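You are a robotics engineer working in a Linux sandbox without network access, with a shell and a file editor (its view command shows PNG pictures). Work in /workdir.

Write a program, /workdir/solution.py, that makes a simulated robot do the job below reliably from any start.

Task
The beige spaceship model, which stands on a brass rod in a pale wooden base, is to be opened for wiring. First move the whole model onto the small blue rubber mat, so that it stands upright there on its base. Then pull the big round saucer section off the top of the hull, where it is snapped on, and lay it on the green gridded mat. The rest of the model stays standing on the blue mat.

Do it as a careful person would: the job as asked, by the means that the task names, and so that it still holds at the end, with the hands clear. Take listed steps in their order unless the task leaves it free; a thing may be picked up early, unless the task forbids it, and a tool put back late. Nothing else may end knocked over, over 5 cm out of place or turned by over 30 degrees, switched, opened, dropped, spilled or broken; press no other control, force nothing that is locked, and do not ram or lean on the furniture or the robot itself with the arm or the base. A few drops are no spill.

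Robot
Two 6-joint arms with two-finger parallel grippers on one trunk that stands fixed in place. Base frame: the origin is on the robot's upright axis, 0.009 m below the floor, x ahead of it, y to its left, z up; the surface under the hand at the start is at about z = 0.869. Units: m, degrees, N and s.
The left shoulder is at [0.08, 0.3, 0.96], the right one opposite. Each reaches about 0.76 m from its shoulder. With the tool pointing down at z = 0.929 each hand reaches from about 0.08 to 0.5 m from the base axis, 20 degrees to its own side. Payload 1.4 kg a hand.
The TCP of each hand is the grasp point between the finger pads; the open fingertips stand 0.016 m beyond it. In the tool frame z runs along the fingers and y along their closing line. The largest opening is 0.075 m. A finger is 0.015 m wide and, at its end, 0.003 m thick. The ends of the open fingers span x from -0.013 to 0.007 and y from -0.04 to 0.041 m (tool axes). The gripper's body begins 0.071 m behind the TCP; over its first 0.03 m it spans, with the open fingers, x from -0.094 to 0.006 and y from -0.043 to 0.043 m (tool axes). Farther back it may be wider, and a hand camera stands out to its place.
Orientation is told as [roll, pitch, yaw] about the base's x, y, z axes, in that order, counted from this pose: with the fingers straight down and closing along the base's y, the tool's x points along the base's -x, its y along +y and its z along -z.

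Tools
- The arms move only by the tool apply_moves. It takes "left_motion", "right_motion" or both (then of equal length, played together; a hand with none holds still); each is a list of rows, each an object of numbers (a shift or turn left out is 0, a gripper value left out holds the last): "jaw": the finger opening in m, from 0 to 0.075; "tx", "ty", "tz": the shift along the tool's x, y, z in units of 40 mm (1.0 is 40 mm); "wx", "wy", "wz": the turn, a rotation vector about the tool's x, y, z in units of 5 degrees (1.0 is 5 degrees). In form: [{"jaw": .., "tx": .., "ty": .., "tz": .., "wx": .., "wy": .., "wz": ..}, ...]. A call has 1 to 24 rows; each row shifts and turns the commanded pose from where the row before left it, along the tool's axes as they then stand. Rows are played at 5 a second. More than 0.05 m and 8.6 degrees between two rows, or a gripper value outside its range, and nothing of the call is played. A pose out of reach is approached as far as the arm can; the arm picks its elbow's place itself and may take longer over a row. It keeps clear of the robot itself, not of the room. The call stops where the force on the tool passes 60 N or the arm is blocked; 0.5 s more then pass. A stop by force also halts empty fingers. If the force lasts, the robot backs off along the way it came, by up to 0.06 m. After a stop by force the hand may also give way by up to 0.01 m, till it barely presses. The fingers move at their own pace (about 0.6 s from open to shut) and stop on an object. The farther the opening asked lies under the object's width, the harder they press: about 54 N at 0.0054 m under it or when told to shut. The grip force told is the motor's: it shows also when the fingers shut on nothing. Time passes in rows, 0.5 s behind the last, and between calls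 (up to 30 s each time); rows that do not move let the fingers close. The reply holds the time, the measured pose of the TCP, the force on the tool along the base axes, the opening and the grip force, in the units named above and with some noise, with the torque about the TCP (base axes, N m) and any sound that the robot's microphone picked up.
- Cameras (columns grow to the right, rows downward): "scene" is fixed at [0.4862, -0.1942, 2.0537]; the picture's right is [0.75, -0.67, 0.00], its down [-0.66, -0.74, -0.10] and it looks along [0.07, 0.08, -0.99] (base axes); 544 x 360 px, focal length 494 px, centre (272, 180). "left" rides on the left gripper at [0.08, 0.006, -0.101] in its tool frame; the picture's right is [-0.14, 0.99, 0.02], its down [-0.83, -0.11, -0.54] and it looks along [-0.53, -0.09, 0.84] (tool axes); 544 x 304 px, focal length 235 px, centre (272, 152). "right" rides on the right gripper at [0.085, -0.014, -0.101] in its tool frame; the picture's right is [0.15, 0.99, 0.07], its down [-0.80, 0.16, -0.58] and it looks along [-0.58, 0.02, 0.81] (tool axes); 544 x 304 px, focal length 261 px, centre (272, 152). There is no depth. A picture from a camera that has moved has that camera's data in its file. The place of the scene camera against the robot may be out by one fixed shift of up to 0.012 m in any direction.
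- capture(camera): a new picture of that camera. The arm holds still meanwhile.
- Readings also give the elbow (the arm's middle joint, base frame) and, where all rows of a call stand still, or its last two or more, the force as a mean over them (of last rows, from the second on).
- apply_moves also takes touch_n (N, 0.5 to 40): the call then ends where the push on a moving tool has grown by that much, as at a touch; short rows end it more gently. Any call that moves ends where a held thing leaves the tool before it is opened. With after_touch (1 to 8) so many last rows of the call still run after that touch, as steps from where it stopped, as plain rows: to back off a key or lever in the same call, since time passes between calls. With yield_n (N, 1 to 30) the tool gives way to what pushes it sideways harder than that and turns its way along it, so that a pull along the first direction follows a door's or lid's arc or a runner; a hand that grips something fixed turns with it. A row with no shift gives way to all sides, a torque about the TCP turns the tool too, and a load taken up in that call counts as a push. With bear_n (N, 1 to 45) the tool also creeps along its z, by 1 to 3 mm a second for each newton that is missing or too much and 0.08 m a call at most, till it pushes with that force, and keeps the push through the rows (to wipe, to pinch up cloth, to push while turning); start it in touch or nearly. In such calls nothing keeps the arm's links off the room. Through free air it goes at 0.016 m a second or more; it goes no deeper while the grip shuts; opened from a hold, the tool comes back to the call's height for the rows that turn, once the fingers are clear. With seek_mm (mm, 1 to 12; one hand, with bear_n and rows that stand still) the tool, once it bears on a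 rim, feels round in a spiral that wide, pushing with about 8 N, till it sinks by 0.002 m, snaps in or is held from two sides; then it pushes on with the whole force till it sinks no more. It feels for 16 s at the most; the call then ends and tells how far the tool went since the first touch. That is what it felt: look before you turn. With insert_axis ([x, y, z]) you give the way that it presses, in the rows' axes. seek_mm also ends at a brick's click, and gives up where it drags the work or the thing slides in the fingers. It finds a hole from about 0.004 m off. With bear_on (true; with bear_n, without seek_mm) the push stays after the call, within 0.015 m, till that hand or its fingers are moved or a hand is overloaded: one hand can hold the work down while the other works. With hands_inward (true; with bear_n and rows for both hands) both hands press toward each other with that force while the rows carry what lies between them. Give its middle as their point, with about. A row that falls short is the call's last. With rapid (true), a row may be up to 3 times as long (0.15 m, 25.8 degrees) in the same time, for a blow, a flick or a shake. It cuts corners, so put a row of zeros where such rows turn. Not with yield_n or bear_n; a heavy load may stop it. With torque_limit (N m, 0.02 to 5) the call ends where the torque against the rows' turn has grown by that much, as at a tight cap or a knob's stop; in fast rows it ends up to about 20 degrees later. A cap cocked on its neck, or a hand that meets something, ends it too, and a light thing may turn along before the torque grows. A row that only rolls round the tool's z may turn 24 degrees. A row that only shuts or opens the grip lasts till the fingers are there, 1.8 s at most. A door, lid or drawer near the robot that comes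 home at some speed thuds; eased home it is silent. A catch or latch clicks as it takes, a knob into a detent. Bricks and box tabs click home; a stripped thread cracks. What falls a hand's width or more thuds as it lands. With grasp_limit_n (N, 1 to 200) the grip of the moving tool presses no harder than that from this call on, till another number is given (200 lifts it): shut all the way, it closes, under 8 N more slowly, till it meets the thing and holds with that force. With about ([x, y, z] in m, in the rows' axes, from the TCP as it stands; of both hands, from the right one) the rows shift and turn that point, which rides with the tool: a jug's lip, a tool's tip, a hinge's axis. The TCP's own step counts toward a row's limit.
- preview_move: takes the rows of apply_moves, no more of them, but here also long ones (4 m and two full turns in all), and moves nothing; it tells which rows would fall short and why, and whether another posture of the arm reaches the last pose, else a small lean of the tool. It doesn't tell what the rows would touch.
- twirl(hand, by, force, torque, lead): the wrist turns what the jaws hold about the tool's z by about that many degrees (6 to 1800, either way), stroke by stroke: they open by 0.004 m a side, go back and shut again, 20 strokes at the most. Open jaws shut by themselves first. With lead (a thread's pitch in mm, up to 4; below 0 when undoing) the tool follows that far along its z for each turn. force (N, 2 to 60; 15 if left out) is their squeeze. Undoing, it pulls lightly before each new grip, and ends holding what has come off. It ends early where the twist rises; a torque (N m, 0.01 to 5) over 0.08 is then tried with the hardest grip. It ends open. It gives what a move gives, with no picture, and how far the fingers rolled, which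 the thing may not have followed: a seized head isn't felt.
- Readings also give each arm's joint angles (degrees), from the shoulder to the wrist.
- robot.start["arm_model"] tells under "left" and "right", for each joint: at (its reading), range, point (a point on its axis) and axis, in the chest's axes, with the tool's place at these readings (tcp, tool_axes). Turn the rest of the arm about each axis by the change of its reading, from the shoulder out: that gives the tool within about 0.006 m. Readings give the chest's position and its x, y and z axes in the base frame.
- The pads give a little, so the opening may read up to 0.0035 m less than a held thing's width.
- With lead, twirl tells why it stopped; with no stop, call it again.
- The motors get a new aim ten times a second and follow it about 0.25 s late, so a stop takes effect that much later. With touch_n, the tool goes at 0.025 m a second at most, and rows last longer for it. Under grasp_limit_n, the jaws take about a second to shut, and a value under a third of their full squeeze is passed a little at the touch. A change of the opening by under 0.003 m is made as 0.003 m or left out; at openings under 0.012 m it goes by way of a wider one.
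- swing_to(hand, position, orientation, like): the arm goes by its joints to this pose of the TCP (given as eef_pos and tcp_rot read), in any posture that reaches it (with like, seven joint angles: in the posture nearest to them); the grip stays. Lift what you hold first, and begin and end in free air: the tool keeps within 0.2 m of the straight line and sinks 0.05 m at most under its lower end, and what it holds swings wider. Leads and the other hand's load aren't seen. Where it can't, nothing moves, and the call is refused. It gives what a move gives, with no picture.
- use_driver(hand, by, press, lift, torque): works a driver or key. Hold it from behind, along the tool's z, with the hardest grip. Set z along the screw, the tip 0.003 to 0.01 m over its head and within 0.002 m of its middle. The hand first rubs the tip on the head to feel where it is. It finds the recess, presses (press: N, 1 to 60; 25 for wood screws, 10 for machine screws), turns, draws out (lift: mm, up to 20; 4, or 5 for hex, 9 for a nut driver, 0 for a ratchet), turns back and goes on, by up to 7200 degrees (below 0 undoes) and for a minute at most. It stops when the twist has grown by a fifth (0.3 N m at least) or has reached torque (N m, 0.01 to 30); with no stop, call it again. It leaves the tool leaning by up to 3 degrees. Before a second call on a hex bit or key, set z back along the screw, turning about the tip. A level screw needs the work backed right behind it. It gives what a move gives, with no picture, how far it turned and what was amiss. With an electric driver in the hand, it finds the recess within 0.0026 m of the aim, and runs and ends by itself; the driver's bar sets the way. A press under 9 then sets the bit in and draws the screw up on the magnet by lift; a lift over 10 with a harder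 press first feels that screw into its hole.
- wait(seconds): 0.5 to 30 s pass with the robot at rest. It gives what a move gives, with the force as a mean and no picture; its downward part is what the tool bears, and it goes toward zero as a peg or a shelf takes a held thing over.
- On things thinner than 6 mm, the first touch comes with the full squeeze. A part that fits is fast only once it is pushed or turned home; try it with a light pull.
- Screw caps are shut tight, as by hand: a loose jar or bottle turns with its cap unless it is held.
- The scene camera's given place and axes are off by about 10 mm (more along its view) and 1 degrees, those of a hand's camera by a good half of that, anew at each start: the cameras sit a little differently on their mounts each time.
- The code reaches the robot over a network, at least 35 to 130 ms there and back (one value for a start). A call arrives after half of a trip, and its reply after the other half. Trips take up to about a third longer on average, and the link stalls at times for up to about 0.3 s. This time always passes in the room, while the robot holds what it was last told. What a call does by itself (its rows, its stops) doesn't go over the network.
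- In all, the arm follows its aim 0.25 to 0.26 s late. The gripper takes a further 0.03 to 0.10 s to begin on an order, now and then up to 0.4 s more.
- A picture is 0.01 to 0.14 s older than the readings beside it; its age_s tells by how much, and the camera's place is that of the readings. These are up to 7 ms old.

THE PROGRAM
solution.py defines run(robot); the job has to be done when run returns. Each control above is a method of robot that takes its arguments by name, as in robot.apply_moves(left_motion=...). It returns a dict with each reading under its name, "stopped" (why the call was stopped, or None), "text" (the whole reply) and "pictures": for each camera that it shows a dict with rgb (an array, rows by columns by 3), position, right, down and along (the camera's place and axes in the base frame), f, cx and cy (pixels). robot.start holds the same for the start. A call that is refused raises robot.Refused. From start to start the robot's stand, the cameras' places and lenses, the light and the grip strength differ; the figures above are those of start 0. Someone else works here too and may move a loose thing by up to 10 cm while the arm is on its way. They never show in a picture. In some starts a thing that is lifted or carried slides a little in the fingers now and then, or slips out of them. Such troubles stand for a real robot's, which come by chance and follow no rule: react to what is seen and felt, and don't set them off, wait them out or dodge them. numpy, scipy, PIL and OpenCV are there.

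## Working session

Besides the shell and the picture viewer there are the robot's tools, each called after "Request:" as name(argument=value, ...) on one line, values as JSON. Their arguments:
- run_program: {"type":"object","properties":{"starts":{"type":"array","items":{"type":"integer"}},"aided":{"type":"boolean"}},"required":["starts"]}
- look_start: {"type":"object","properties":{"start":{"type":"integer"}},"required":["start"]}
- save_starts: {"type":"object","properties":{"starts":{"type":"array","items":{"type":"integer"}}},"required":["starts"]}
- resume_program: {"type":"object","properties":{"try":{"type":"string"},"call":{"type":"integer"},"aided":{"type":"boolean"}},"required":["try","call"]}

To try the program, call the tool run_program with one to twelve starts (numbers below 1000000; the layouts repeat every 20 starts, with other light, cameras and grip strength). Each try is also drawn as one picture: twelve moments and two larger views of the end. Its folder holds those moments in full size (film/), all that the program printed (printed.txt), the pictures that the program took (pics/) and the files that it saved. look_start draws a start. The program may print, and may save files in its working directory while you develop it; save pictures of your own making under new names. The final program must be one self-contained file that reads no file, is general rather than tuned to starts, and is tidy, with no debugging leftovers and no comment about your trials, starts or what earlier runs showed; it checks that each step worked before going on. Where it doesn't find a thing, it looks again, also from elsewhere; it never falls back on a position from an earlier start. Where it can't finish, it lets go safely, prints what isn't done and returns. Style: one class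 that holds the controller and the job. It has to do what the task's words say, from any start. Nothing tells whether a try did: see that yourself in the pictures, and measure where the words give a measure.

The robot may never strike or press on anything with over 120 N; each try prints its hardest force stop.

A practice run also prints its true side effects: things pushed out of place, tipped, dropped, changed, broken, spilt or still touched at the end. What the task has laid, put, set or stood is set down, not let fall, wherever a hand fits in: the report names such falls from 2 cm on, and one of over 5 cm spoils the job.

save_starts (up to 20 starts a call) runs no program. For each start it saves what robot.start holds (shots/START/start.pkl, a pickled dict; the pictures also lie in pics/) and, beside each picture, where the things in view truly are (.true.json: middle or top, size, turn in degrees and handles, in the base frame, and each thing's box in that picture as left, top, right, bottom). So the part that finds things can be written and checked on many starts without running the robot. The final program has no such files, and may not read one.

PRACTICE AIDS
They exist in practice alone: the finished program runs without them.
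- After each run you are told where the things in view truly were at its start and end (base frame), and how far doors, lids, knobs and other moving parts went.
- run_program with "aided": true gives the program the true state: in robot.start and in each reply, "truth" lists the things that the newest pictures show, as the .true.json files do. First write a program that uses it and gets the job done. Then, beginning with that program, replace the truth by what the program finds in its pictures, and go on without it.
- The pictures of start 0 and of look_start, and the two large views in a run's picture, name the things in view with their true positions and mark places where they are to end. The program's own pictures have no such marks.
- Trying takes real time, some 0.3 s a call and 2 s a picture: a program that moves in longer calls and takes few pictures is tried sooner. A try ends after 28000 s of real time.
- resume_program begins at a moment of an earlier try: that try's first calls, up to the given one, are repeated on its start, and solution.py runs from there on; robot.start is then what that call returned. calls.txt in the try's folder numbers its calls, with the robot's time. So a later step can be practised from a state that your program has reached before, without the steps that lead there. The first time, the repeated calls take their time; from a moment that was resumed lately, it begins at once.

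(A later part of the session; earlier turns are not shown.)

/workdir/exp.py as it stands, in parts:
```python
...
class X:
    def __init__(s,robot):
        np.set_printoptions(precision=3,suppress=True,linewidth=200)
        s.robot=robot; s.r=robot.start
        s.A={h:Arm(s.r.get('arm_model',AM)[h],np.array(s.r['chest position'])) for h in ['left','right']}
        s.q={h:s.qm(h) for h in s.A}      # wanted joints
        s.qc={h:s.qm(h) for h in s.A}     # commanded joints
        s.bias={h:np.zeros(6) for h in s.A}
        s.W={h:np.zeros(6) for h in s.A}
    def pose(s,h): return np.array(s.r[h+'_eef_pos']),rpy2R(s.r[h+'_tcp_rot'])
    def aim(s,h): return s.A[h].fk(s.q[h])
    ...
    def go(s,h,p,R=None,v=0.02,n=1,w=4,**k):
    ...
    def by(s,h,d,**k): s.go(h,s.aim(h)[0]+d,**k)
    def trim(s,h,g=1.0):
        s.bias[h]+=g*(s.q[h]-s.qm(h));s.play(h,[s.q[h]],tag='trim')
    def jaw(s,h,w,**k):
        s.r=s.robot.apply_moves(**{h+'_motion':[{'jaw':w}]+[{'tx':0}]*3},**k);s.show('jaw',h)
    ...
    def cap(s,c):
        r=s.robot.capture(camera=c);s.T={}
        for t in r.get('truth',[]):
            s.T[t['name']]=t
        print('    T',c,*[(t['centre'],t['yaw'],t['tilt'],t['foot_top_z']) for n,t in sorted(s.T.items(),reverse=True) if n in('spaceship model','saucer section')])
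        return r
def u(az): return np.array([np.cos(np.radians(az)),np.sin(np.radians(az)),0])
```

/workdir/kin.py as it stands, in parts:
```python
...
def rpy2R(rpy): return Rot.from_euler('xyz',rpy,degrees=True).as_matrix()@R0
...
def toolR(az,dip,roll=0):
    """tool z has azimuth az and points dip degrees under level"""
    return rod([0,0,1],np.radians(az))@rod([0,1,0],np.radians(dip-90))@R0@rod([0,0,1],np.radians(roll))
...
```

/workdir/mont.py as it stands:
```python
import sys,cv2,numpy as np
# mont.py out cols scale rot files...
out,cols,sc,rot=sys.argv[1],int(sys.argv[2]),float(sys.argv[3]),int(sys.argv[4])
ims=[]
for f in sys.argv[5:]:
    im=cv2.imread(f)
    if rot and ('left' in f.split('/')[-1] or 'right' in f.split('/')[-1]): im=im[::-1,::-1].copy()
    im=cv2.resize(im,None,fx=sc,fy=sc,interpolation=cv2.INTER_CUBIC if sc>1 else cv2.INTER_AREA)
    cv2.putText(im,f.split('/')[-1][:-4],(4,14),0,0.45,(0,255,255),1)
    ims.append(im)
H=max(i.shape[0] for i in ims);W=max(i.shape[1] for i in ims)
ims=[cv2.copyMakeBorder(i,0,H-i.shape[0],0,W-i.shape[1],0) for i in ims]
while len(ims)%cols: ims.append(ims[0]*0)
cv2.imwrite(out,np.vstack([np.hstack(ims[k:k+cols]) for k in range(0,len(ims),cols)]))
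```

View /workdir/v/m.png

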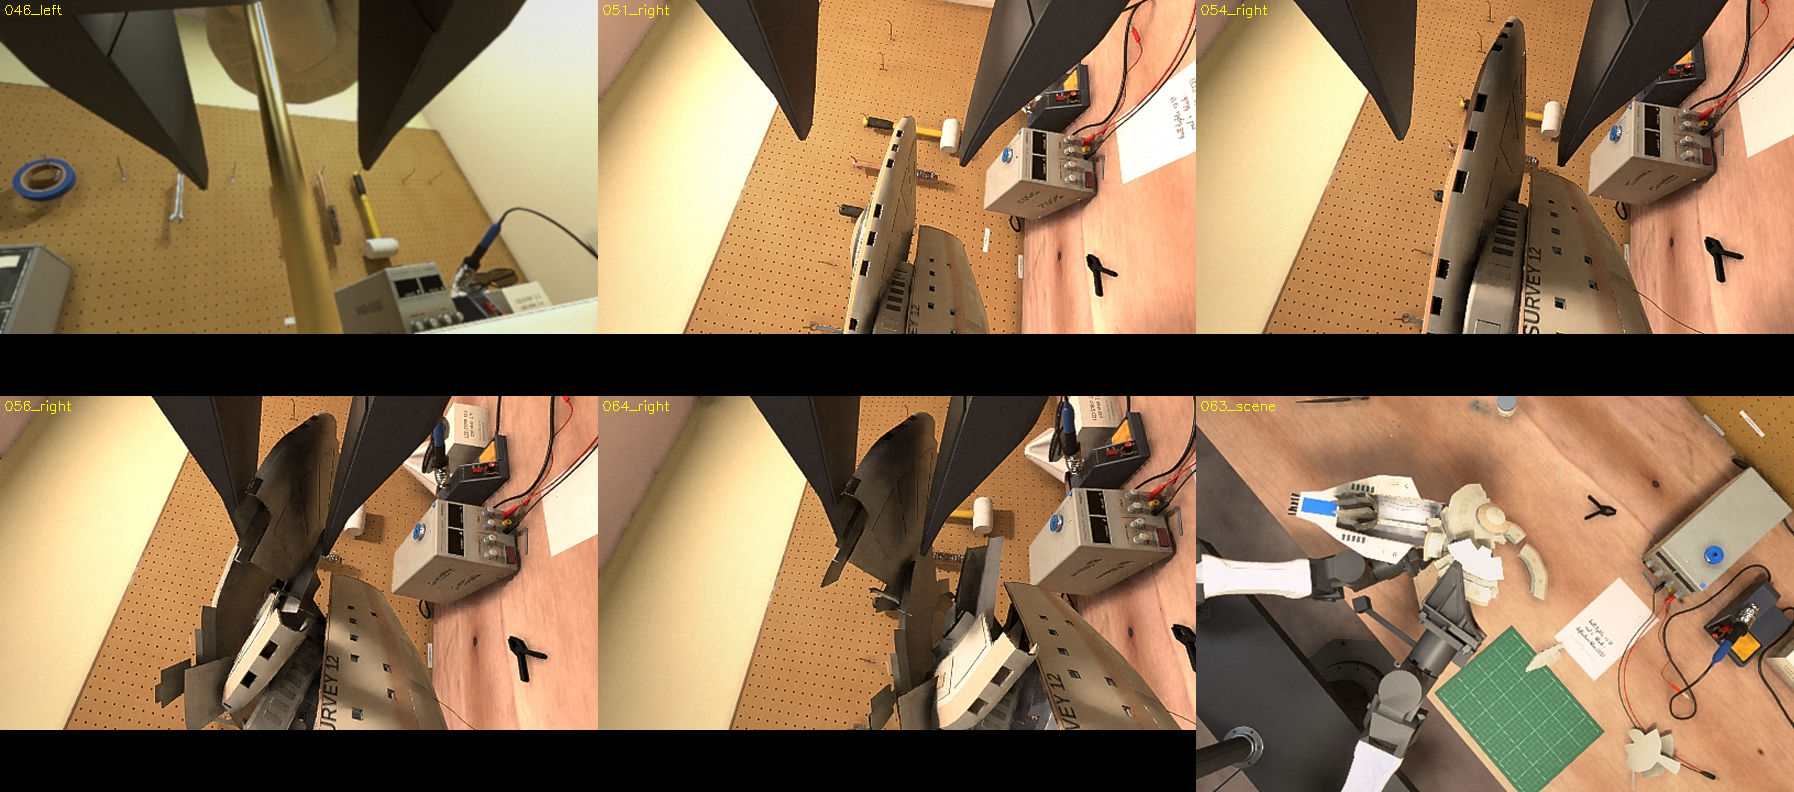

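```bash
cd /workdir; tail -22 runs/007_start0/calls.txt | tr '\n' ';'; cat kin.py exp.py > solution.py; cat >> solution.py <<'EOF'
def run(robot):
    x=X(robot)
    for g in (6,10,14,18,22,26,30,34,38,42,46,50,54):
        x.jaw('right',0,grasp_limit_n=g);print(g,x.r['right_grasp_force'])
        if 'crash' in x.r['text']: break
EOF
```

```text
30 64.2 s apply_moves;31 65.6 s apply_moves;32 67.8 s apply_moves;33 69.2 s apply_moves;34 71.8 s apply_moves;35 71.9 s capture;36 74.1 s apply_moves;37 75.9 s apply_moves;38 77.3 s apply_moves;39 77.4 s capture;40 80.2 s apply_moves;41 80.3 s capture;42 82.1 s apply_moves;43 82.2 s capture;44 82.3 s capture;45 84.1 s apply_moves;46 86.1 s apply_moves;47 86.2 s capture;48 88.0 s apply_moves;49 90.0 s apply_moves;50 90.1 s capture;51 90.2 s capture;
```

Request:
resume_program(try="runs/007_start0", call=40, aided=true)

```text
start 0: the program ran to its end; ended at 100 s after 12 calls; force stops 0; side effects: saucer broken; bit~0/0 is still touched; model is still touched; loop wire is still touched; picture: runs/008_start0/film.png
truly, at the start (base frame, m): spaceship model middle [0.744, -0.099, 1.041], turned -90.0 degrees; soldering mat top [0.525, 0.029, 0.872], turned -84.0 degrees; green work mat middle [0.452, -0.34, 0.87], turned -90.0 degrees; soft dusting brush middle [0.6, 0.474, 0.873], turned -38.0 degrees; silicone soldering mat middle [0.525, 0.029, 0.871], turned -90.0 degrees; wiring note middle [0.72, -0.333, 0.869], its own corners [[0.619, -0.269, 0.869], [0.621, -0.399, 0.869], [0.821, -0.397, 0.869], [0.819, -0.267, 0.869]], 100% lying open; black lead middle [0.691, -0.485, 0.872]; red lead middle [0.693, -0.496, 0.872]
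truly, at the end (base frame, m): spaceship model middle [0.501, 0.064, 1.048], turned -50.0 degrees; fine enamelled wire middle [0.453, 0.019, 1.082]; strip of masking tape middle [0.435, 0.153, 1.22], turned -50.0 degrees; clamp lever middle [0.881, -0.132, 0.874], turned to -0.0 degrees (shut 0.0, open 42.0); grey paint lid middle [0.887, 0.194, 0.913], turned -79.0 degrees; small spring clamp middle [0.901, -0.119, 0.874], turned -51.0 degrees; grey paint pot middle [0.887, 0.194, 0.892], turned -79.0 degrees; green work mat middle [0.452, -0.34, 0.87], turned -90.0 degrees; wiring note middle [0.72, -0.333, 0.869], its own corners [[0.619, -0.269, 0.869], [0.621, -0.399, 0.869], [0.821, -0.397, 0.869], [0.819, -0.267, 0.869]], 100% lying open; fine current knob middle [0.873, -0.285, 0.926], turned to 0.0 degrees (shut 0.0, open 300.0)
truly, parts that move: clamp lever turns from 0 (shut) to 42 (open) degrees: -0 at the start, -0 to -0 on the way, -0 at the end; fine current knob turns from 0 (shut) to 300 (open) degrees: 0 at the start, 0 to 0 on the way, 0 at the end
jaw    t=85.0 r [ 0.533 -0.079  1.24 ] e[ 2.  0. -4.] az14.4 dip0.5 ro89.7 F[-2.8 -0.7 -1.4] T[-0.05, 0.14, -0.06] w0.0243 
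6 6.8
jaw    t=86.4 r [ 0.533 -0.079  1.24 ] e[ 2.  0. -4.] az14.4 dip0.5 ro89.7 F[-2.7 -0.5 -0.2] T[-0.04, 0.04, -0.09] w0.0243 
10 6.7
jaw    t=87.8 r [ 0.533 -0.079  1.24 ] e[ 2.  0. -4.] az14.4 dip0.5 ro89.7 F[-2.5 -0.7 -0.1] T[0.0, 0.13, -0.09] w0.024 
14 14.3
jaw    t=89.2 r [ 0.533 -0.079  1.24 ] e[ 2.  0. -4.] az14.4 dip0.5 ro89.7 F[-2.5 -0.6 -0.1] T[-0.06, 0.12, -0.04] w0.024 
18 14.6
jaw    t=90.6 r [ 0.533 -0.079  1.24 ] e[ 2.  0. -4.] az14.4 dip0.5 ro89.7 F[-2.7 -0.4  0. ] T[-0.04, 0.09, -0.06] w0.0237 
22 21.0
jaw    t=92.0 r [ 0.533 -0.079  1.24 ] e[ 2.  0. -4.] az14.4 dip0.5 ro89.7 F[-2.9 -0.6 -0.2] T[0.01, 0.02, -0.03] w0.0237 
26 26.6
jaw    t=93.4 r [ 0.533 -0.079  1.24 ] e[ 2.  0. -4.] az14.4 dip0.5 ro89.7 F[-2.6 -0.6 -0. ] T[0.0, 0.07, -0.08] w0.0237 
30 26.4
jaw    t=94.8 r [ 0.533 -0.079  1.24 ] e[ 2.  0. -4.] az14.4 dip0.5 ro89.7 F[-2.5 -0.7  0.1] T[0.02, 0.04, -0.02] w0.0234 
34 32.4
jaw    t=96.2 r [ 0.533 -0.079  1.24 ] e[ 2.  0. -4.] az14.4 dip0.5 ro89.7 F[-2.6 -0.7 -0.2] T[0.05, 0.01, -0.08] w0.0234 
38 32.0
jaw    t=97.6 r [ 0.533 -0.079  1.24 ] e[ 2.  0. -4.] az14.4 dip0.5 ro89.8 F[-2.6 -0.6 -0. ] T[0.04, -0.02, -0.04] w0.0234 
42 31.7
jaw    t=99.0 r [ 0.533 -0.079  1.24 ] e[ 2. -0. -4.] az14.4 dip0.5 ro89.8 F[-2.2 -0.5  0.3] T[0.01, 0.0, -0.04] w0.0234 
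46 42.7
jaw    t=100.4 r [ 0.533 -0.079  1.242] e[ 2. -1. -2.] az14.4 dip0.1 ro89.7 F[-1.9 -0.6 -0.3] T[-0.07, 0.07, -0.07] w0.0363 
    > heard: crash
50 53.3
```

```bash
cd /workdir; cat kin.py exp.py > solution.py; cat >> solution.py <<'EOF'
def run(robot):
    x=X(robot)
    z=x.pose('right')[0][2]
    x.jaw('right',0,grasp_limit_n=22);print(x.r['right_grasp_force']);x.cap('right')
    for F in range(2,26,2):
        x.by('left',[0,0,0],n=3,W=[0,0,-min(F,14)])
        x.by('right',[0,0,0],n=4,W=[0,0,F],tag=f'F{F}')
        x.cap('scene')
        if x.pose('right')[0][2]>z+0.04: break
    x.cap('right')
EOF
```

```text
(no output)
```

Request:
resume_program(try="runs/007_start0", call=40, aided=true)

```text
start 0: the program ran to its end; ended at 104 s after 18 calls; force stops 0; side effects: saucer is still touched; model is still touched; loop wire is still touched; picture: runs/009_start0/film.png
truly, at the start (base frame, m): spaceship model middle [0.744, -0.099, 1.041], turned -90.0 degrees; soldering mat top [0.525, 0.029, 0.872], turned -84.0 degrees; green work mat middle [0.452, -0.34, 0.87], turned -90.0 degrees; soft dusting brush middle [0.6, 0.474, 0.873], turned -38.0 degrees; silicone soldering mat middle [0.525, 0.029, 0.871], turned -90.0 degrees; wiring note middle [0.72, -0.333, 0.869], its own corners [[0.619, -0.269, 0.869], [0.621, -0.399, 0.869], [0.821, -0.397, 0.869], [0.819, -0.267, 0.869]], 100% lying open; black lead middle [0.691, -0.485, 0.872]; red lead middle [0.693, -0.496, 0.872]
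truly, at the end (base frame, m): spaceship model middle [0.501, 0.065, 1.046], turned -51.0 degrees; saucer section middle [0.588, -0.079, 1.36], turned -51.0 degrees; deflector dish middle [0.601, -0.046, 1.195], turned -51.0 degrees; strip of masking tape middle [0.435, 0.158, 1.217], turned -51.0 degrees; clamp lever middle [0.881, -0.132, 0.874], turned to -0.0 degrees (shut 0.0, open 42.0); grey paint lid middle [0.887, 0.194, 0.913], turned -79.0 degrees; small spring clamp middle [0.901, -0.119, 0.874], turned -51.0 degrees; grey paint pot middle [0.887, 0.194, 0.892], turned -79.0 degrees; green work mat middle [0.452, -0.34, 0.87], turned -90.0 degrees; wiring note middle [0.72, -0.333, 0.869], its own corners [[0.619, -0.269, 0.869], [0.621, -0.399, 0.869], [0.821, -0.397, 0.869], [0.819, -0.267, 0.869]], 100% lying open; fine current knob middle [0.873, -0.285, 0.926], turned to 0.0 degrees (shut 0.0, open 300.0)
truly, parts that move: clamp lever turns from 0 (shut) to 42 (open) degrees: -0 at the start, -0 to -0 on the way, -0 at the end; fine current knob turns from 0 (shut) to 300 (open) degrees: 0 at the start, 0 to 0 on the way, 0 at the end
jaw    t=84.2 r [ 0.533 -0.079  1.24 ] e[ 2.  0. -4.] az14.4 dip0.6 ro89.8 F[-2.5 -0.5 -1.5] T[-0.04, 0.11, -0.05] w0.0237 
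19.0
    T right ([0.5, 0.062, 1.049], -51.0, 1, [0.872, 1.226]) ([0.613, -0.067, 1.238], -51.0, 1, [1.204, 1.272])
go     t=86.1 l [0.56  0.017 1.024] e[ 0.  1. -1.] az-19.8 dip-0.2 ro-2.0 F[-2.5  1.1  2.2] T[-0.49, 0.04, 0.07] w0.0075 
F2     t=88.1 r [ 0.533 -0.079  1.241] e[ 2.  0. -3.] az14.4 dip0.4 ro89.9 F[-2.9 -0.5 -2. ] T[-0.03, 0.21, -0.05] w0.0237 
    T scene ([0.5, 0.062, 1.049], -51.0, 1, [0.872, 1.226]) ([0.613, -0.067, 1.238], -51.0, 1, [1.205, 1.272])
go     t=90.0 l [0.56  0.017 1.023] e[ 0.  0. -2.] az-19.8 dip-0.0 ro-2.0 F[-1.9  1.   4.2] T[-0.44, -0.1, 0.06] w0.0075 
F4     t=92.0 r [ 0.533 -0.079  1.242] e[ 1. -0. -2.] az14.6 dip0.3 ro90.0 F[-2.7 -0.  -5.9] T[-0.1, 0.23, -0.12] w0.0237 
    T scene ([0.5, 0.062, 1.049], -51.0, 1, [0.872, 1.225]) ([0.613, -0.067, 1.238], -51.0, 1, [1.205, 1.272])
go     t=93.9 l [0.56  0.017 1.022] e[ 0.  1. -3.] az-19.8 dip0.1 ro-2.0 F[-2.2  0.4  5.8] T[-0.54, -0.27, 0.01] w0.0075 
F6     t=95.9 r [ 0.533 -0.079  1.243] e[ 1. -0. -1.] az14.6 dip0.1 ro90.1 F[-1.   0.3 -5.8] T[-0.11, 0.26, -0.08] w0.0237 
    T scene ([0.5, 0.062, 1.049], -51.0, 1, [0.872, 1.225]) ([0.613, -0.066, 1.238], -51.0, 1, [1.205, 1.272])
go     t=97.8 l [0.56  0.017 1.021] e[ 0.  1. -5.] az-19.8 dip0.4 ro-2.0 F[-2.8  0.7  7. ] T[-0.5, -0.17, 0.04] w0.0075 
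F8     t=99.8 r [ 0.532 -0.079  1.244] e[ 1. -0.  0.] az14.7 dip0.0 ro90.2 F[ 0.   0.5 -6.8] T[-0.14, 0.28, -0.1] w0.0237 
    T scene ([0.5, 0.062, 1.048], -51.0, 1, [0.872, 1.224]) ([0.612, -0.066, 1.238], -51.0, 1, [1.205, 1.271])
go     t=101.7 l [0.56  0.019 1.017] e[ 0.  2. -8.] az-19.5 dip0.6 ro-2.7 F[-2.7  0.7 10.4] T[-0.5, 0.23, 0.04] w0.0075 
    > heard: pop
F10    t=103.7 r [ 0.511 -0.089  1.338] e[-21. -10.  94.] az14.1 dip-17.0 ro94.6 F[-0.  0. -4.] T[-0.06, 0.16, 0.01] w0.0237 
    T scene ([0.501, 0.065, 1.046], -51.0, 0, [0.873, 1.219]) ([0.588, -0.079, 1.36], -51.0, 19, [1.291, 1.428])
    T right ([0.501, 0.065, 1.046], -51.0, 0, [0.873, 1.219]) ([0.588, -0.079, 1.36], -51.0, 19, [1.291, 1.428])
```

```bash
cd /workdir; D=$(ls -d runs/* | tail -1); P=$D/pics; python3 mont.py v/m.png 3 1.0 1 $(ls $P/*right.png | tail -2) $(ls $P/*scene.png | tail -1)
```

```text
(no output)
```

View /workdir/v/m.png

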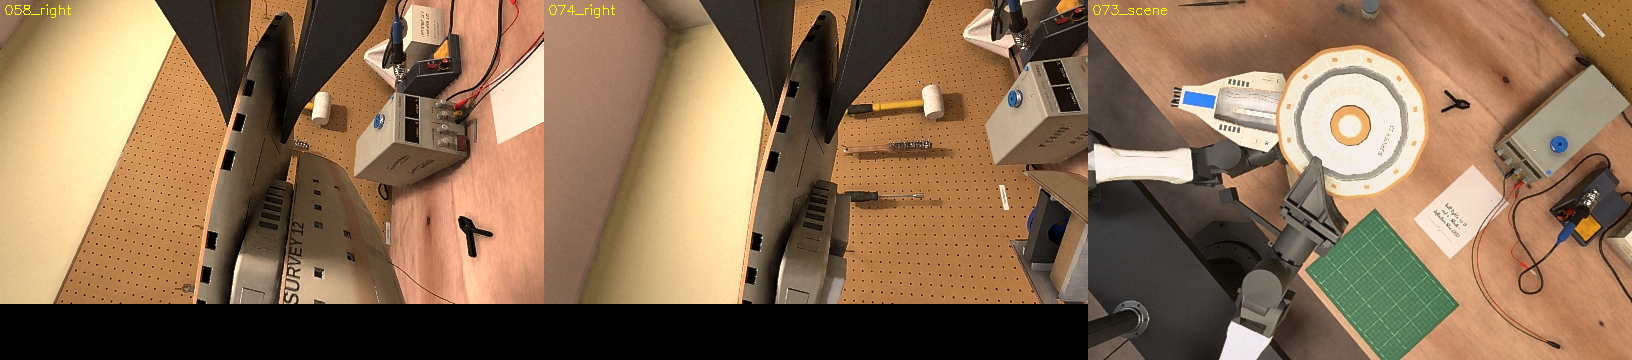

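```bash
cd /workdir; tail -4 runs/009_start0/calls.txt; cat kin.py exp.py > solution.py; cat >> solution.py <<'EOF'
def run(robot):
    x=X(robot)
    c=np.array([0.452,-0.34,0.872])
    x.go('right',[0.5,-0.25,1.28],toolR(0,0,90))
    az=-30
    x.go('right',c-0.078*u(az)+[0,0,0.12],toolR(az,18,90));x.trim('right');x.cap('scene');print(x.q)
    x.verbose=True
    x.by('right',[0,0,-0.03],v=0.005)
    for i in range(6):
        x.by('right',[0,0,-0.008],v=0.004);x.cap('scene')
    x.cap('right')
    x.jaw('right',0.04);x.cap('scene')
    x.jaw('right',0.06);x.cap('scene');x.cap('right')
    x.by('right',-0.07*x.aim('right')[1][:,2],v=0.007);x.cap('scene');x.cap('right');print(x.q)
EOF
```

```text
55 101.7 s apply_moves
56 103.7 s apply_moves
57 103.8 s capture
58 103.9 s capture
```

Request:
resume_program(try="runs/009_start0", call=56, aided=true)

```text
start 0: the program ran to its end; ended at 134 s after 26 calls; force stops 0; side effects: model is still touched; loop wire is still touched; picture: runs/010_start0/film.png
truly, at the start (base frame, m): spaceship model middle [0.744, -0.099, 1.041], turned -90.0 degrees; soldering mat top [0.525, 0.029, 0.872], turned -84.0 degrees; green work mat middle [0.452, -0.34, 0.87], turned -90.0 degrees; soft dusting brush middle [0.6, 0.474, 0.873], turned -38.0 degrees; silicone soldering mat middle [0.525, 0.029, 0.871], turned -90.0 degrees; wiring note middle [0.72, -0.333, 0.869], its own corners [[0.619, -0.269, 0.869], [0.621, -0.399, 0.869], [0.821, -0.397, 0.869], [0.819, -0.267, 0.869]], 100% lying open; black lead middle [0.691, -0.485, 0.872]; red lead middle [0.693, -0.496, 0.872]
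truly, at the end (base frame, m): spaceship model middle [0.501, 0.065, 1.046], turned -51.0 degrees; saucer section middle [0.455, -0.351, 0.894], turned -94.0 degrees; silicone soldering mat middle [0.525, 0.029, 0.871], turned -90.0 degrees; green work mat middle [0.452, -0.34, 0.87], turned -90.0 degrees; deflector dish middle [0.601, -0.046, 1.195], turned -51.0 degrees; strip of masking tape middle [0.435, 0.158, 1.217], turned -51.0 degrees; clamp lever middle [0.881, -0.132, 0.874], turned to -0.0 degrees (shut 0.0, open 42.0); grey paint lid middle [0.887, 0.194, 0.913], turned -79.0 degrees; small spring clamp middle [0.901, -0.119, 0.874], turned -51.0 degrees; grey paint pot middle [0.887, 0.194, 0.892], turned -79.0 degrees; wiring note middle [0.72, -0.333, 0.869], its own corners [[0.619, -0.269, 0.869], [0.621, -0.399, 0.869], [0.821, -0.397, 0.869], [0.819, -0.267, 0.869]], 100% lying open; black lead middle [0.691, -0.485, 0.872]; red lead middle [0.693, -0.496, 0.872]; fine current knob middle [0.873, -0.285, 0.926], turned to 0.0 degrees (shut 0.0, open 300.0)
truly, parts that move: clamp lever turns from 0 (shut) to 42 (open) degrees: -0 at the start, -0 to -0 on the way, -0 at the end; fine current knob turns from 0 (shut) to 300 (open) degrees: 0 at the start, 0 to 0 on the way, 0 at the end
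0.02, 0.03] w0.0198 
        dq[-2.  -4.9  3.7  4.5 -0.8 -2.7] tau[-0.12  0.95  1.09  0.66 -0.04 -0.04]
    T scene ([0.501, 0.065, 1.046], -51.0, 0, [0.873, 1.219]) ([0.462, -0.352, 0.903], -97.0, 16, [0.832, 0.974])
    T right ([0.501, 0.065, 1.046], -51.0, 0, [0.873, 1.219]) ([0.462, -0.352, 0.903], -97.0, 16, [0.832, 0.974])
jaw    t=128.5 r [ 0.395 -0.298  0.922] e[11.  3.  7.] az-30.0 dip16.7 ro92.1 F[ 0.2 -0.4  0.7] T[-0.02, -0.01, 0.04] w0.0399 
        dq[-2.2 -5.9  3.1  5.5 -1.1 -2.8] tau[ 0.11  0.22  0.25  0.16 -0.06 -0.01]
    T scene ([0.501, 0.065, 1.046], -51.0, 0, [0.873, 1.219]) ([0.459, -0.353, 0.896], -96.0, 11, [0.835, 0.956])
jaw    t=130.3 r [ 0.394 -0.298  0.921] e[10.  3.  7.] az-30.1 dip16.9 ro91.9 F[ 1.3 -0.3 -2.6] T[0.08, -0.05, 0.0] w0.0597 
        dq[-2.1 -5.7  3.1  5.1 -1.  -2.7] tau[ 0.1  -0.68 -0.42 -0.4   0.1   0.  ]
    T scene ([0.501, 0.065, 1.046], -51.0, 0, [0.873, 1.219]) ([0.457, -0.352, 0.894], -95.0, 8, [0.847, 0.941])
    T right ([0.501, 0.065, 1.046], -51.0, 0, [0.873, 1.219]) ([0.457, -0.352, 0.894], -95.0, 8, [0.847, 0.941])
IK! 0.2727272727272727 0.0024135109476932383 [ 18.077 -15.087 175.    -44.091 135.023 109.101]
IK! 0.36363636363636365 0.00504382652511195 [ 19.759 -18.116 175.    -40.592 136.528 110.177]
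IK! 0.45454545454545453 0.006740135972247724 [ 21.529 -21.198 175.    -36.823 138.101 111.376]
IK! 0.5454545454545454 0.007415604043529293 [ 23.39  -24.281 175.    -32.805 139.74  112.717]
IK! 0.6363636363636364 0.006993169727387108 [ 25.345 -27.308 175.    -28.563 141.444 114.227]
IK! 0.7272727272727273 0.005407037429630279 [ 27.396 -30.219 175.    -24.119 143.21  115.935]
IK! 0.8181818181818182 0.0026016934336884163 [ 29.545 -32.952 175.    -19.486 145.031 117.882]
IK! 0.9090909090909091 0.007418365500098881 [ 31.769 -35.467 174.847 -14.704 146.874 118.   ]
IK! 1.0 0.01635222666818593 [ 34.068 -37.716 174.25   -9.748 148.733 118.   ]
go     t=134.0 r [ 0.34  -0.267  0.939] e[14.  1.  6.] az-29.6 dip16.1 ro88.3 F[ 2.5 -0.3  0.3] T[0.04, -0.03, 0.05] w0.0597 
        dq[ 0.7 -9.9  0.6 16.2  1.1  1.2] tau[ 0.11  0.15  0.64  0.27  0.05 -0.07]
    T scene ([0.501, 0.065, 1.046], -51.0, 0, [0.873, 1.219]) ([0.455, -0.351, 0.894], -94.0, 8, [0.848, 0.94])
    T right ([0.501, 0.065, 1.046], -51.0, 0, [0.873, 1.219]) ([0.455, -0.351, 0.894], -94.0, 8, [0.848, 0.94])
{'left': array([ 32.986,  23.619, 113.313, -46.309, 103.473,   2.883]), 'right': array([ 34.068, -37.716, 174.25 ,  -9.748, 148.733, 118.   ])}
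```

```bash
cd /workdir; D=$(ls -d runs/* | tail -1); head -c 1800 $D/printed.txt; P=$D/pics; python3 mont.py v/m.png 2 1.0 1 $(ls $P/*right.png | tail -3) $(ls $P/*scene.png | tail -1)
```

```text
go     t=106.7 r [ 0.497 -0.253  1.288] e[-3. -3.  8.] az-0.2 dip-1.7 ro92.6 F[3.2 1.  0.5] T[0.0, 0.05, -0.06] w0.0237 
go     t=111.1 r [ 0.395 -0.289  0.997] e[10. 12.  5.] az-28.3 dip17.2 ro92.3 F[-0.4 -1.   1.8] T[-0.01, 0.2, 0.08] w0.0204 
trim   t=112.5 r [ 0.387 -0.299  0.992] e[3. 2. 0.] az-29.7 dip17.5 ro91.5 F[ 3.4  2.  -0.4] T[0.11, -0.01, -0.02] w0.0204 
    T scene ([0.501, 0.065, 1.046], -51.0, 0, [0.873, 1.219]) ([0.449, -0.349, 0.959], -97.0, 23, [0.872, 1.046])
{'left': array([ 32.986,  23.619, 113.313, -46.309, 103.473,   2.883]), 'right': array([ 13.5  , -33.594, 162.261, -14.546, 130.891, 106.346])}
go     t=115.2 r [ 0.388 -0.3    0.961] e[ 4.  1. -1.] az-30.1 dip18.0 ro90.7 F[-0.8  1.7  1.9] T[0.0, 0.16, 0.0] w0.0204 
        dq[-1.9 -5.5  1.6  4.9 -0.5 -2.5] tau[-0.56  0.43  0.56  0.23  0.21  0.02]
go     t=117.0 r [ 0.388 -0.3    0.953] e[ 4.  1. -1.] az-30.0 dip18.1 ro90.6 F[-0.4  0.6  1.8] T[0.05, 0.16, -0.02] w0.0204 
        dq[-1.9 -5.5  1.7  4.7 -0.4 -2.4] tau[-0.18  0.39  0.51  0.22  0.05 -0.04]
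    T scene ([0.501, 0.065, 1.046], -51.0, 0, [0.873, 1.219]) ([0.45, -0.351, 0.919], -97.0, 23, [0.832, 1.007])
go     t=118.9 r [ 0.39  -0.299  0.949] e[6. 2. 3.] az-30.0 dip17.6 ro91.0 F[-0.2  0.8  2.2] T[0.06, 0.09, -0.01] w0.0204 
        dq[-1.8 -5.6  2.2  5.  -0.5 -2.4] tau[-0.27  0.6   0.8   0.4   0.09 -0.09]
    T scene ([0.501, 0.065, 1.046], -51.0, 0, [0.873, 1.219]) ([0.452, -0.35, 0.916], -97.0, 23, [0.829, 1.003])
go     t=120.8 r [ 0.393 -0.298  0.946] e[9. 3. 7.] az-29.9 dip16.8 ro91.8 F[-0.2 -0.1  2.6] T[0.01, 0.04, 0.06] w0.0204 
        dq[-2.1 -5.7  2.7  5.6 -0.8 -2.5] tau[-0.03  0.75  0.88  0.5  -0.04 -0.08]
    T scene ([0.501, 0.065, 1.046], -51.0, 0, [0.873, 1.219]) ([0.455, -0.351, 0.914], -97.0, 22, [0.829, 0.999])
go    
```

View /workdir/v/m.png

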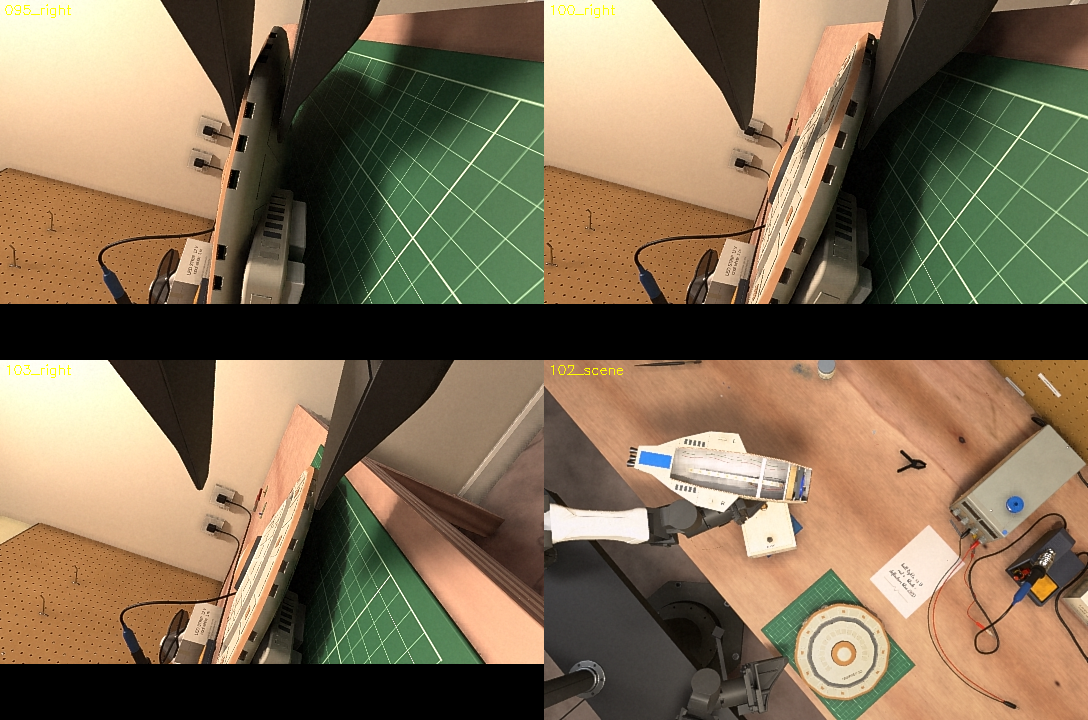

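```bash
cd /workdir; cat > vis.py <<'EOF'
import cv2
import numpy as np
from scipy.spatial import ConvexHull
from scipy.spatial.transform import Rotation as Rot

UP = np.array([0.0, 0.0, 1.0])


def pose(position=(0, 0, 0), axes=None):
    """A 4 x 4 rigid transform."""
    T = np.eye(4)
    T[:3, 3] = position
    if axes is not None:
        T[:3, :3] = axes
    return T


def turn(axis, degrees):
    return pose(axes=Rot.from_euler(axis, degrees, degrees=True).as_matrix())


def apply(T, points):
    return np.asarray(points, float) @ T[:3, :3].T + T[:3, 3]


def azimuth(vector):
    return np.degrees(np.arctan2(vector[1], vector[0]))


def ring(x, y, z, radius, n=16):
    a = np.arange(n) * 2 * np.pi / n
    return np.c_[x + radius * np.cos(a), y + radius * np.sin(a), np.full(n, z)]


def box(xs, ys, zs):
    return np.array([(x, y, z) for x in xs for y in ys for z in zs], float)


class Shape:
    """Convex solids, and closed lines drawn on them that face one way."""

    def __init__(self, solids, lines=()):
        self.solids = [np.vstack(s) for s in solids]
        self.lines = [(np.asarray(p, float), np.asarray(n, float)) for p, n in lines]
        self.faces = [np.unique(ConvexHull(s).equations.round(6), axis=0) for s in self.solids]
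        self.corners = np.vstack(self.solids + [p for p, _ in self.lines])

    def hides(self, points, eye):
        """Which points lie behind a solid, as seen from the eye."""
        hidden = np.zeros(len(points), bool)
        for faces in self.faces:
            height = points @ faces[:, :3].T + faces[:, 3] + 0.0015
            rate = (eye - points) @ faces[:, :3].T
            t = -height / np.where(np.abs(rate) < 1e-9, 1e-9, rate)
            hidden |= np.where(rate < 0, t, 0).max(1, initial=0) < np.where(rate < 0, 1, t).min(1, initial=1)
        return hidden

    def outline(self, view, T, step, index=False):
        """Points every few pixels along the edges that the view can see, and the edges' directions."""
        eye = apply(np.linalg.inv(T), view.eye)
        pixels, depth = view.project(apply(T, self.corners))
        loops, first = [], 0
        for solid in self.solids:
            ids = first + np.flatnonzero(depth[first:first + len(solid)] > 0.01)
            if len(ids) > 2:
                loops.append(ids[cv2.convexHull(pixels[ids].astype(np.float32), returnPoints=False)[:, 0]])
            first += len(solid)
        for line, facing in self.lines:
            ray = eye - line.mean(0)
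            if ray @ facing > 0.15 * np.linalg.norm(ray) and depth[first:first + len(line)].min() > 0.01:
                loops.append(first + np.arange(len(line)))
            first += len(line)
        points, along, ix = [np.zeros((0, 3))], [np.zeros((0, 3))], []
        for a in loops:
            b = np.roll(a, -1)
            length = np.linalg.norm(pixels[b] - pixels[a], axis=1)
            ends = np.cumsum(length)
            at = np.arange(step / 2, ends[-1], step)
            k = np.searchsorted(ends, at)
            s, a, b = 1 - (ends[k] - at) / length[k], a[k], b[k]
            s = s * depth[a] / (s * depth[a] + (1 - s) * depth[b])
            along.append(self.corners[b] - self.corners[a])
            points.append(self.corners[a] + s[:, None] * along[-1])
            ix.append(np.c_[a, b, s])
        points, along = np.vstack(points), np.vstack(along)
        keep = view.contains(view.project(apply(T, points))[0], -40)
        keep[keep] = ~self.hides(points[keep], eye)
        if index:
            return np.vstack(ix)[keep]
        return points[keep], along[keep] / np.linalg.norm(along[keep], axis=1)[:, None]


class View:
    """One picture with its camera, in which shapes are found by their edges."""

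    def __init__(self, picture):
        self.rgb = np.ascontiguousarray(picture["rgb"], np.uint8)
        self.size = np.array(self.rgb.shape[1::-1])
        self.eye = np.array(picture["position"], float)
        self.axes = Rot.from_matrix(np.c_[picture["right"], picture["down"], picture["along"]]).as_matrix()
        self.f = picture["f"]
        self.centre = np.array([picture["cx"], picture["cy"]]) - 0.5
        lab = cv2.cvtColor(self.rgb.astype(np.float32) / 255, cv2.COLOR_RGB2Lab)
        lab = cv2.GaussianBlur(lab, (0, 0), 0.9)
        gx, gy = (cv2.Sobel(lab, cv2.CV_32F, *d, scale=0.125) for d in ((1, 0), (0, 1)))
        power = (gx * gx + gy * gy).sum(2)
        floor = float(np.clip(4 * np.percentile(power, 30), 0.1, 1.5))
        # Edge directions as doubled angles, so that an edge's polarity and contrast hardly matter.
        self.grain = np.dstack([(gx * gx - gy * gy).sum(2), 2 * (gx * gy).sum(2)]) / (power + floor)[..., None]
        self.contrast = np.sqrt(power)
        self.free = np.zeros(power.shape, np.uint8)
        self.free[2:-2, 2:-2] = 1

    def project(self, points):
        local = (points - self.eye) @ self.axes
        return self.centre + self.f * local[..., :2] / np.maximum(local[..., 2:], 0.005), local[..., 2]

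    def contains(self, pixels, margin):
        return ((pixels >= margin) & (pixels < self.size - margin)).all(-1)

    def block(self, shape, T, margin):
        """Leave out the part of the picture that a shape covers."""
        for solid in shape.solids:
            pixels, depth = self.project(apply(T, solid))
            if (depth > 0.005).sum() > 2:
                hull = cv2.convexHull(pixels[depth > 0.005].round().astype(np.int32))
                cv2.fillConvexPoly(self.free, hull, 0)
                cv2.polylines(self.free, [hull], True, 0, 2 * margin)

    @staticmethod
    def sample(image, pixels, how=cv2.INTER_LINEAR):
        return cv2.remap(image, pixels.astype(np.float32), None, how)

    def edge_points(self, shape, T, step):
        points, along = shape.outline(self, T, step)
        world = apply(T, points)
        pixels = self.project(world)[0]
        tangent = self.project(apply(T, points + 1e-4 * along))[0] - pixels
        angle = np.arctan2(tangent[:, 0], -tangent[:, 1])
        return world, pixels, np.c_[np.cos(angle), np.sin(angle)], np.c_[np.cos(2 * angle), np.sin(2 * angle)]

    def match(self, pixels, normal, grain, reach):
        """For each edge point, the distance to a like edge in the picture and the belief in it."""
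        offsets = np.arange(-np.ceil(2.5 * reach) - 1, np.ceil(2.5 * reach) + 1.1, 0.5)
        across = pixels[:, None] + offsets[:, None] * normal[:, None]
        likeness = np.maximum((self.sample(self.grain, across) * grain[:, None]).sum(2), 0)
        likeness *= self.sample(self.free, across, cv2.INTER_NEAREST)
        contrast = self.sample(self.contrast, across, cv2.INTER_CUBIC)
        peak = (contrast[:, 1:-1] >= contrast[:, 2:]) & (contrast[:, 1:-1] > contrast[:, :-2])
        weight = (likeness ** 3 * np.sqrt(np.clip(contrast, 0, 6)))[:, 1:-1] * peak
        weight *= np.exp(-0.5 * (offsets[1:-1] / reach) ** 2)
        total = weight.sum(1)
        return weight @ offsets[1:-1] / (total + 1e-9), total / (total + 0.15)

    def refine(self, shape, T, guess, pivot, spread):
        """Draw a pose onto the edges near it. Gives it with the matched and the visible number of points."""
        for reach in (3, 2, 2, 1.4, 1.4, 1, 1, 1, 1):
            world, pixels, normal, grain = self.edge_points(shape, T, 3)
            if len(world) < 10:
                return T, 0.0, 1
            gap, belief = self.match(pixels, normal, grain, reach)
            slope = np.stack([((self.project(world + 1e-4 * e)[0] - pixels) * normal).sum(1) for e in np.eye(3)], 1)
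            J = np.c_[slope, np.cross(world - pivot, slope)] * 1e4 * spread
            moved = T @ np.linalg.inv(guess)
            drift = np.r_[apply(moved, pivot) - pivot, Rot.from_matrix(moved[:3, :3]).as_rotvec()] / spread
            W = J.T * belief / (2 * reach ** 2)
            change = spread * np.linalg.solve(W @ J + np.eye(6), W @ gap - drift)
            T = pose(pivot + change[:3], Rot.from_rotvec(change[3:]).as_matrix()) @ pose(-pivot) @ T
        return T, belief.sum(), max(1, int(self.sample(self.free, pixels[None], cv2.INTER_NEAREST).sum()))

    def fit(self, shape, guess, pivot, shift, swing, tries=8000):
        """The best pose near a guess that may be out by shift (m) and by swing (degrees) about the pivot.

        Gives the pose and the share of its visible outline that the picture bears out.
        """
        spread = np.r_[np.ones(3) * shift, np.ones(3) * np.radians(swing)]
        world, _, _, grain = self.edge_points(shape, guess, 6)
        if len(world) < 15:
            return guess, 0.0
        every = 1 + len(world) // 220
        arms, grain = (world[::every] - pivot).T.astype(np.float32), grain[::every].astype(np.float32).ravel()
        field = self.grain * self.free[..., None]
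        rng = np.random.default_rng(0)
        draws = rng.normal(size=(tries, 6))
        for blur, keep, scatter in ((3.5, 120, 0.25), (2.2, 80, 0.12), (1.2, 300, 0)):
            R = (self.axes.T @ Rot.from_rotvec(draws[:, 3:] * spread[3:]).as_matrix()).astype(np.float32)
            local = R @ arms + ((pivot + draws[:, :3] * spread[:3] - self.eye) @ self.axes).astype(np.float32)[..., None]
            pixels = (self.f * local[:, :2] / np.maximum(local[:, 2:], 0.005)).transpose(0, 2, 1) + self.centre.astype(np.float32)
            score = self.sample(cv2.GaussianBlur(field, (0, 0), blur), pixels).reshape(len(draws), -1) @ grain
            draws = draws[np.argsort(0.003 * (draws ** 2).sum(1) - score / arms.shape[1])[:keep]]
            if scatter:
                draws = np.vstack([draws, np.repeat(draws, 50, 0) + scatter * rng.normal(size=(50 * keep, 6))])
        results = []
        while len(draws) and len(results) < 6:
            d = draws[0] * spread
            start = pose(pivot + d[:3], Rot.from_rotvec(d[3:]).as_matrix()) @ pose(-pivot) @ guess
            results.append(self.refine(shape, start, guess, pivot, spread))
            draws = draws[np.linalg.norm(draws - draws[0], axis=1) > 0.8]
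        T, matched, visible = max(results, key=lambda r: r[1] - 0.25 * r[2])
        return T, matched / max(visible, 60)
EOF
cat > geo.py <<'EOF'
from vis import *
import json
P0=dict(bl=.105,bw=.055,bh=.07,ba=1.115,bx=0,by=-.004,rr=.0055,fx=0,fy=0,ty=0.0,cr=.011,cz=.284,hy=0.002,deck=.343,
 x0=-.205,x6=.106,w0=.018,w1=.025,w2=.032,w3=.036,w4=.038,w5=.036,w6=.031,d0=.025,d1=.037,d2=.047,d3=.054,d4=.057,d5=.054,d6=.045,pw=.01,
 wfx=-.034,wfy=.072,wrx=-.083,wry=.070,wtx=-.17,wnx=-.008,wt=.005,sx=.1115,sr=.112,z1=.362,z2=.372,z3=.355,z4=.348,z5=.381,z6=.387,dr=.029,dz=.390,go=.084,gi=.074,gz=.379,nx0=-.005,nx1=.085,nw=.026,tx0=-.1975,tx1=-.142,tw=.012)
def ship(P):
    g=type('g',(),P)
    B=pose((g.bx,g.by,0))@turn('z',g.ba*100)
    base=apply(B,box((-g.bl,g.bl),(-g.bw,g.bw),(0,g.bh)))
    top=base[[1,3,7,5]]
    rod=[ring(g.fx*(1-t),g.fy*(1-t)+g.ty*t,g.bh+(g.cz-g.bh)*t,g.rr) for t in np.linspace(0,1,6)]
    a=np.linspace(0,np.pi,13);hull=[]
    for i,x in enumerate([g.x0,-.16,-.11,-.055,0,.055,g.x6]):
        e=g.pw*100
        hull.append(np.c_[np.full(13,x),g.hy+P[f'w{i}']*np.sign(np.cos(a))*np.abs(np.cos(a))**e,g.deck-P[f'd{i}']*np.abs(np.sin(a))**e])
    wing=[box((x,),(g.hy-y,g.hy+y),(g.deck-g.wt,g.deck)) for x,y in ((g.wnx,.035),(g.wfx,g.wfy),(g.wrx,g.wry),(g.wtx,.024))]
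    sau=[ring(g.sx,g.hy,z,r) for r,z in ((g.sr,g.z1),(g.sr,g.z2),(.07,g.z3),(.03,g.z4),(.07,g.z5),(.03,g.z6))]
    dome=[ring(g.sx,g.hy,z,r) for r,z in ((g.dr,g.z6),(g.dr,g.dz),(.015,.395))]
    neck=box((g.nx0,g.nx1),(g.hy-g.nw,g.hy+g.nw),(g.deck,.36))
    tape=box((g.tx0,g.tx1),(g.hy-g.tw+.002,g.hy+g.tw+.002),(g.deck,))[[0,1,3,2]]
    return Shape([base,rod,hull,wing,sau,dome,neck],[(top,UP),(tape,UP),(ring(0,g.ty,g.cz,g.cr),-UP),(ring(g.sx,g.hy,g.gz-.001,g.go),UP),(ring(g.sx,g.hy,g.gz+.001,g.gi),UP)])
def load(f):
    p=json.load(open(f[:-4]+'.json'));p['rgb']=cv2.imread(f)[:,:,::-1];return p
def draw(v,items,sc=2,flip=False):
    im=v.rgb[:,:,::-1].copy();im[v.free==0]=im[v.free==0]*0.7+(70,0,0)
    im=cv2.resize(im,None,fx=sc,fy=sc,interpolation=cv2.INTER_CUBIC)
    for sh,T,col in items:
        w,px,n,g=v.edge_points(sh,T,3)
        if not len(w): continue
        gap,b=v.match(px,n,g,1)
        for p,bb in zip(px,b):
            cv2.circle(im,tuple(((p+.5)*sc*8-4).round().astype(int)),8 if sc>1.2 else 4,col or ((0,255,0) if bb>.5 else (0,0,255)),-1,cv2.LINE_AA,3)
    return im[::-1,::-1].copy() if flip else im
def grid(ims,cols,out='v/m.png'):
    H=max(i.shape[0] for i in ims);W=max(i.shape[1] for i in ims)
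    ims=[cv2.copyMakeBorder(i,0,H-i.shape[0],0,W-i.shape[1],0) for i in ims]
    while len(ims)%cols: ims.append(ims[0]*0)
    cv2.imwrite(out,np.vstack([np.hstack(ims[k:k+cols]) for k in range(0,len(ims),cols)]))
EOF
cat > fing.py <<'EOF'
from geo import *
from kin import rpy2R
import pickle,glob
F0=dict(tx=.006,tz=.016,ty=.0375,tt=.003,bx=.005,by=.0375,mx=.005,mt=.02,mz=-.03,ot=.04,ox=.005,ux=-.013)
def fingers(P):
    g=type('g',(),P);S=[]
    for s in (1,-1):
        S.append(np.array([(g.tx,g.ty,g.tz),(g.tx,g.ty+g.tt,g.tz),(g.ux,g.ty,g.tz),(g.ux,g.ty+g.tt,g.tz),(g.bx,g.by,-.071),(g.ox,g.by+g.ot,-.071),(-.09,g.by,-.071),(-.09,g.by+.02,-.071)])*[1,s,1])
    return Shape(S)
if __name__=='__main__':
    ims=[]
    for i in (0,1,2):
        s=pickle.load(open(f'shots/{i}/start.pkl','rb'))
        for h in ('left','right'):
            p=dict(s['pictures'][h]);p['rgb']=((p['rgb']/255)**.5*255).astype(np.uint8)
            v=View(p);T=pose(s[h+'_eef_pos'],rpy2R(s[h+'_tcp_rot']))
            print(i,h,apply(np.linalg.inv(T),v.eye).round(3),(T[:3,:3].T@v.axes[:,2]).round(2))
            ims.append(draw(v,[(fingers(dict(F0,ot=.025)),T,(0,255,255))],1.4))
    grid(ims,2)
EOF
python3 fing.py
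```

```text
0 left [ 0.08   0.006 -0.1  ] [-0.53 -0.09  0.84]
0 right [ 0.085 -0.015 -0.102] [-0.58  0.03  0.81]
1 left [ 0.087  0.006 -0.1  ] [-0.53 -0.12  0.84]
1 right [ 0.085 -0.011 -0.102] [-0.63  0.02  0.77]
2 left [ 0.079  0.003 -0.101] [-0.56 -0.02  0.83]
2 right [ 0.086 -0.01  -0.105] [-0.58  0.11  0.81]
```

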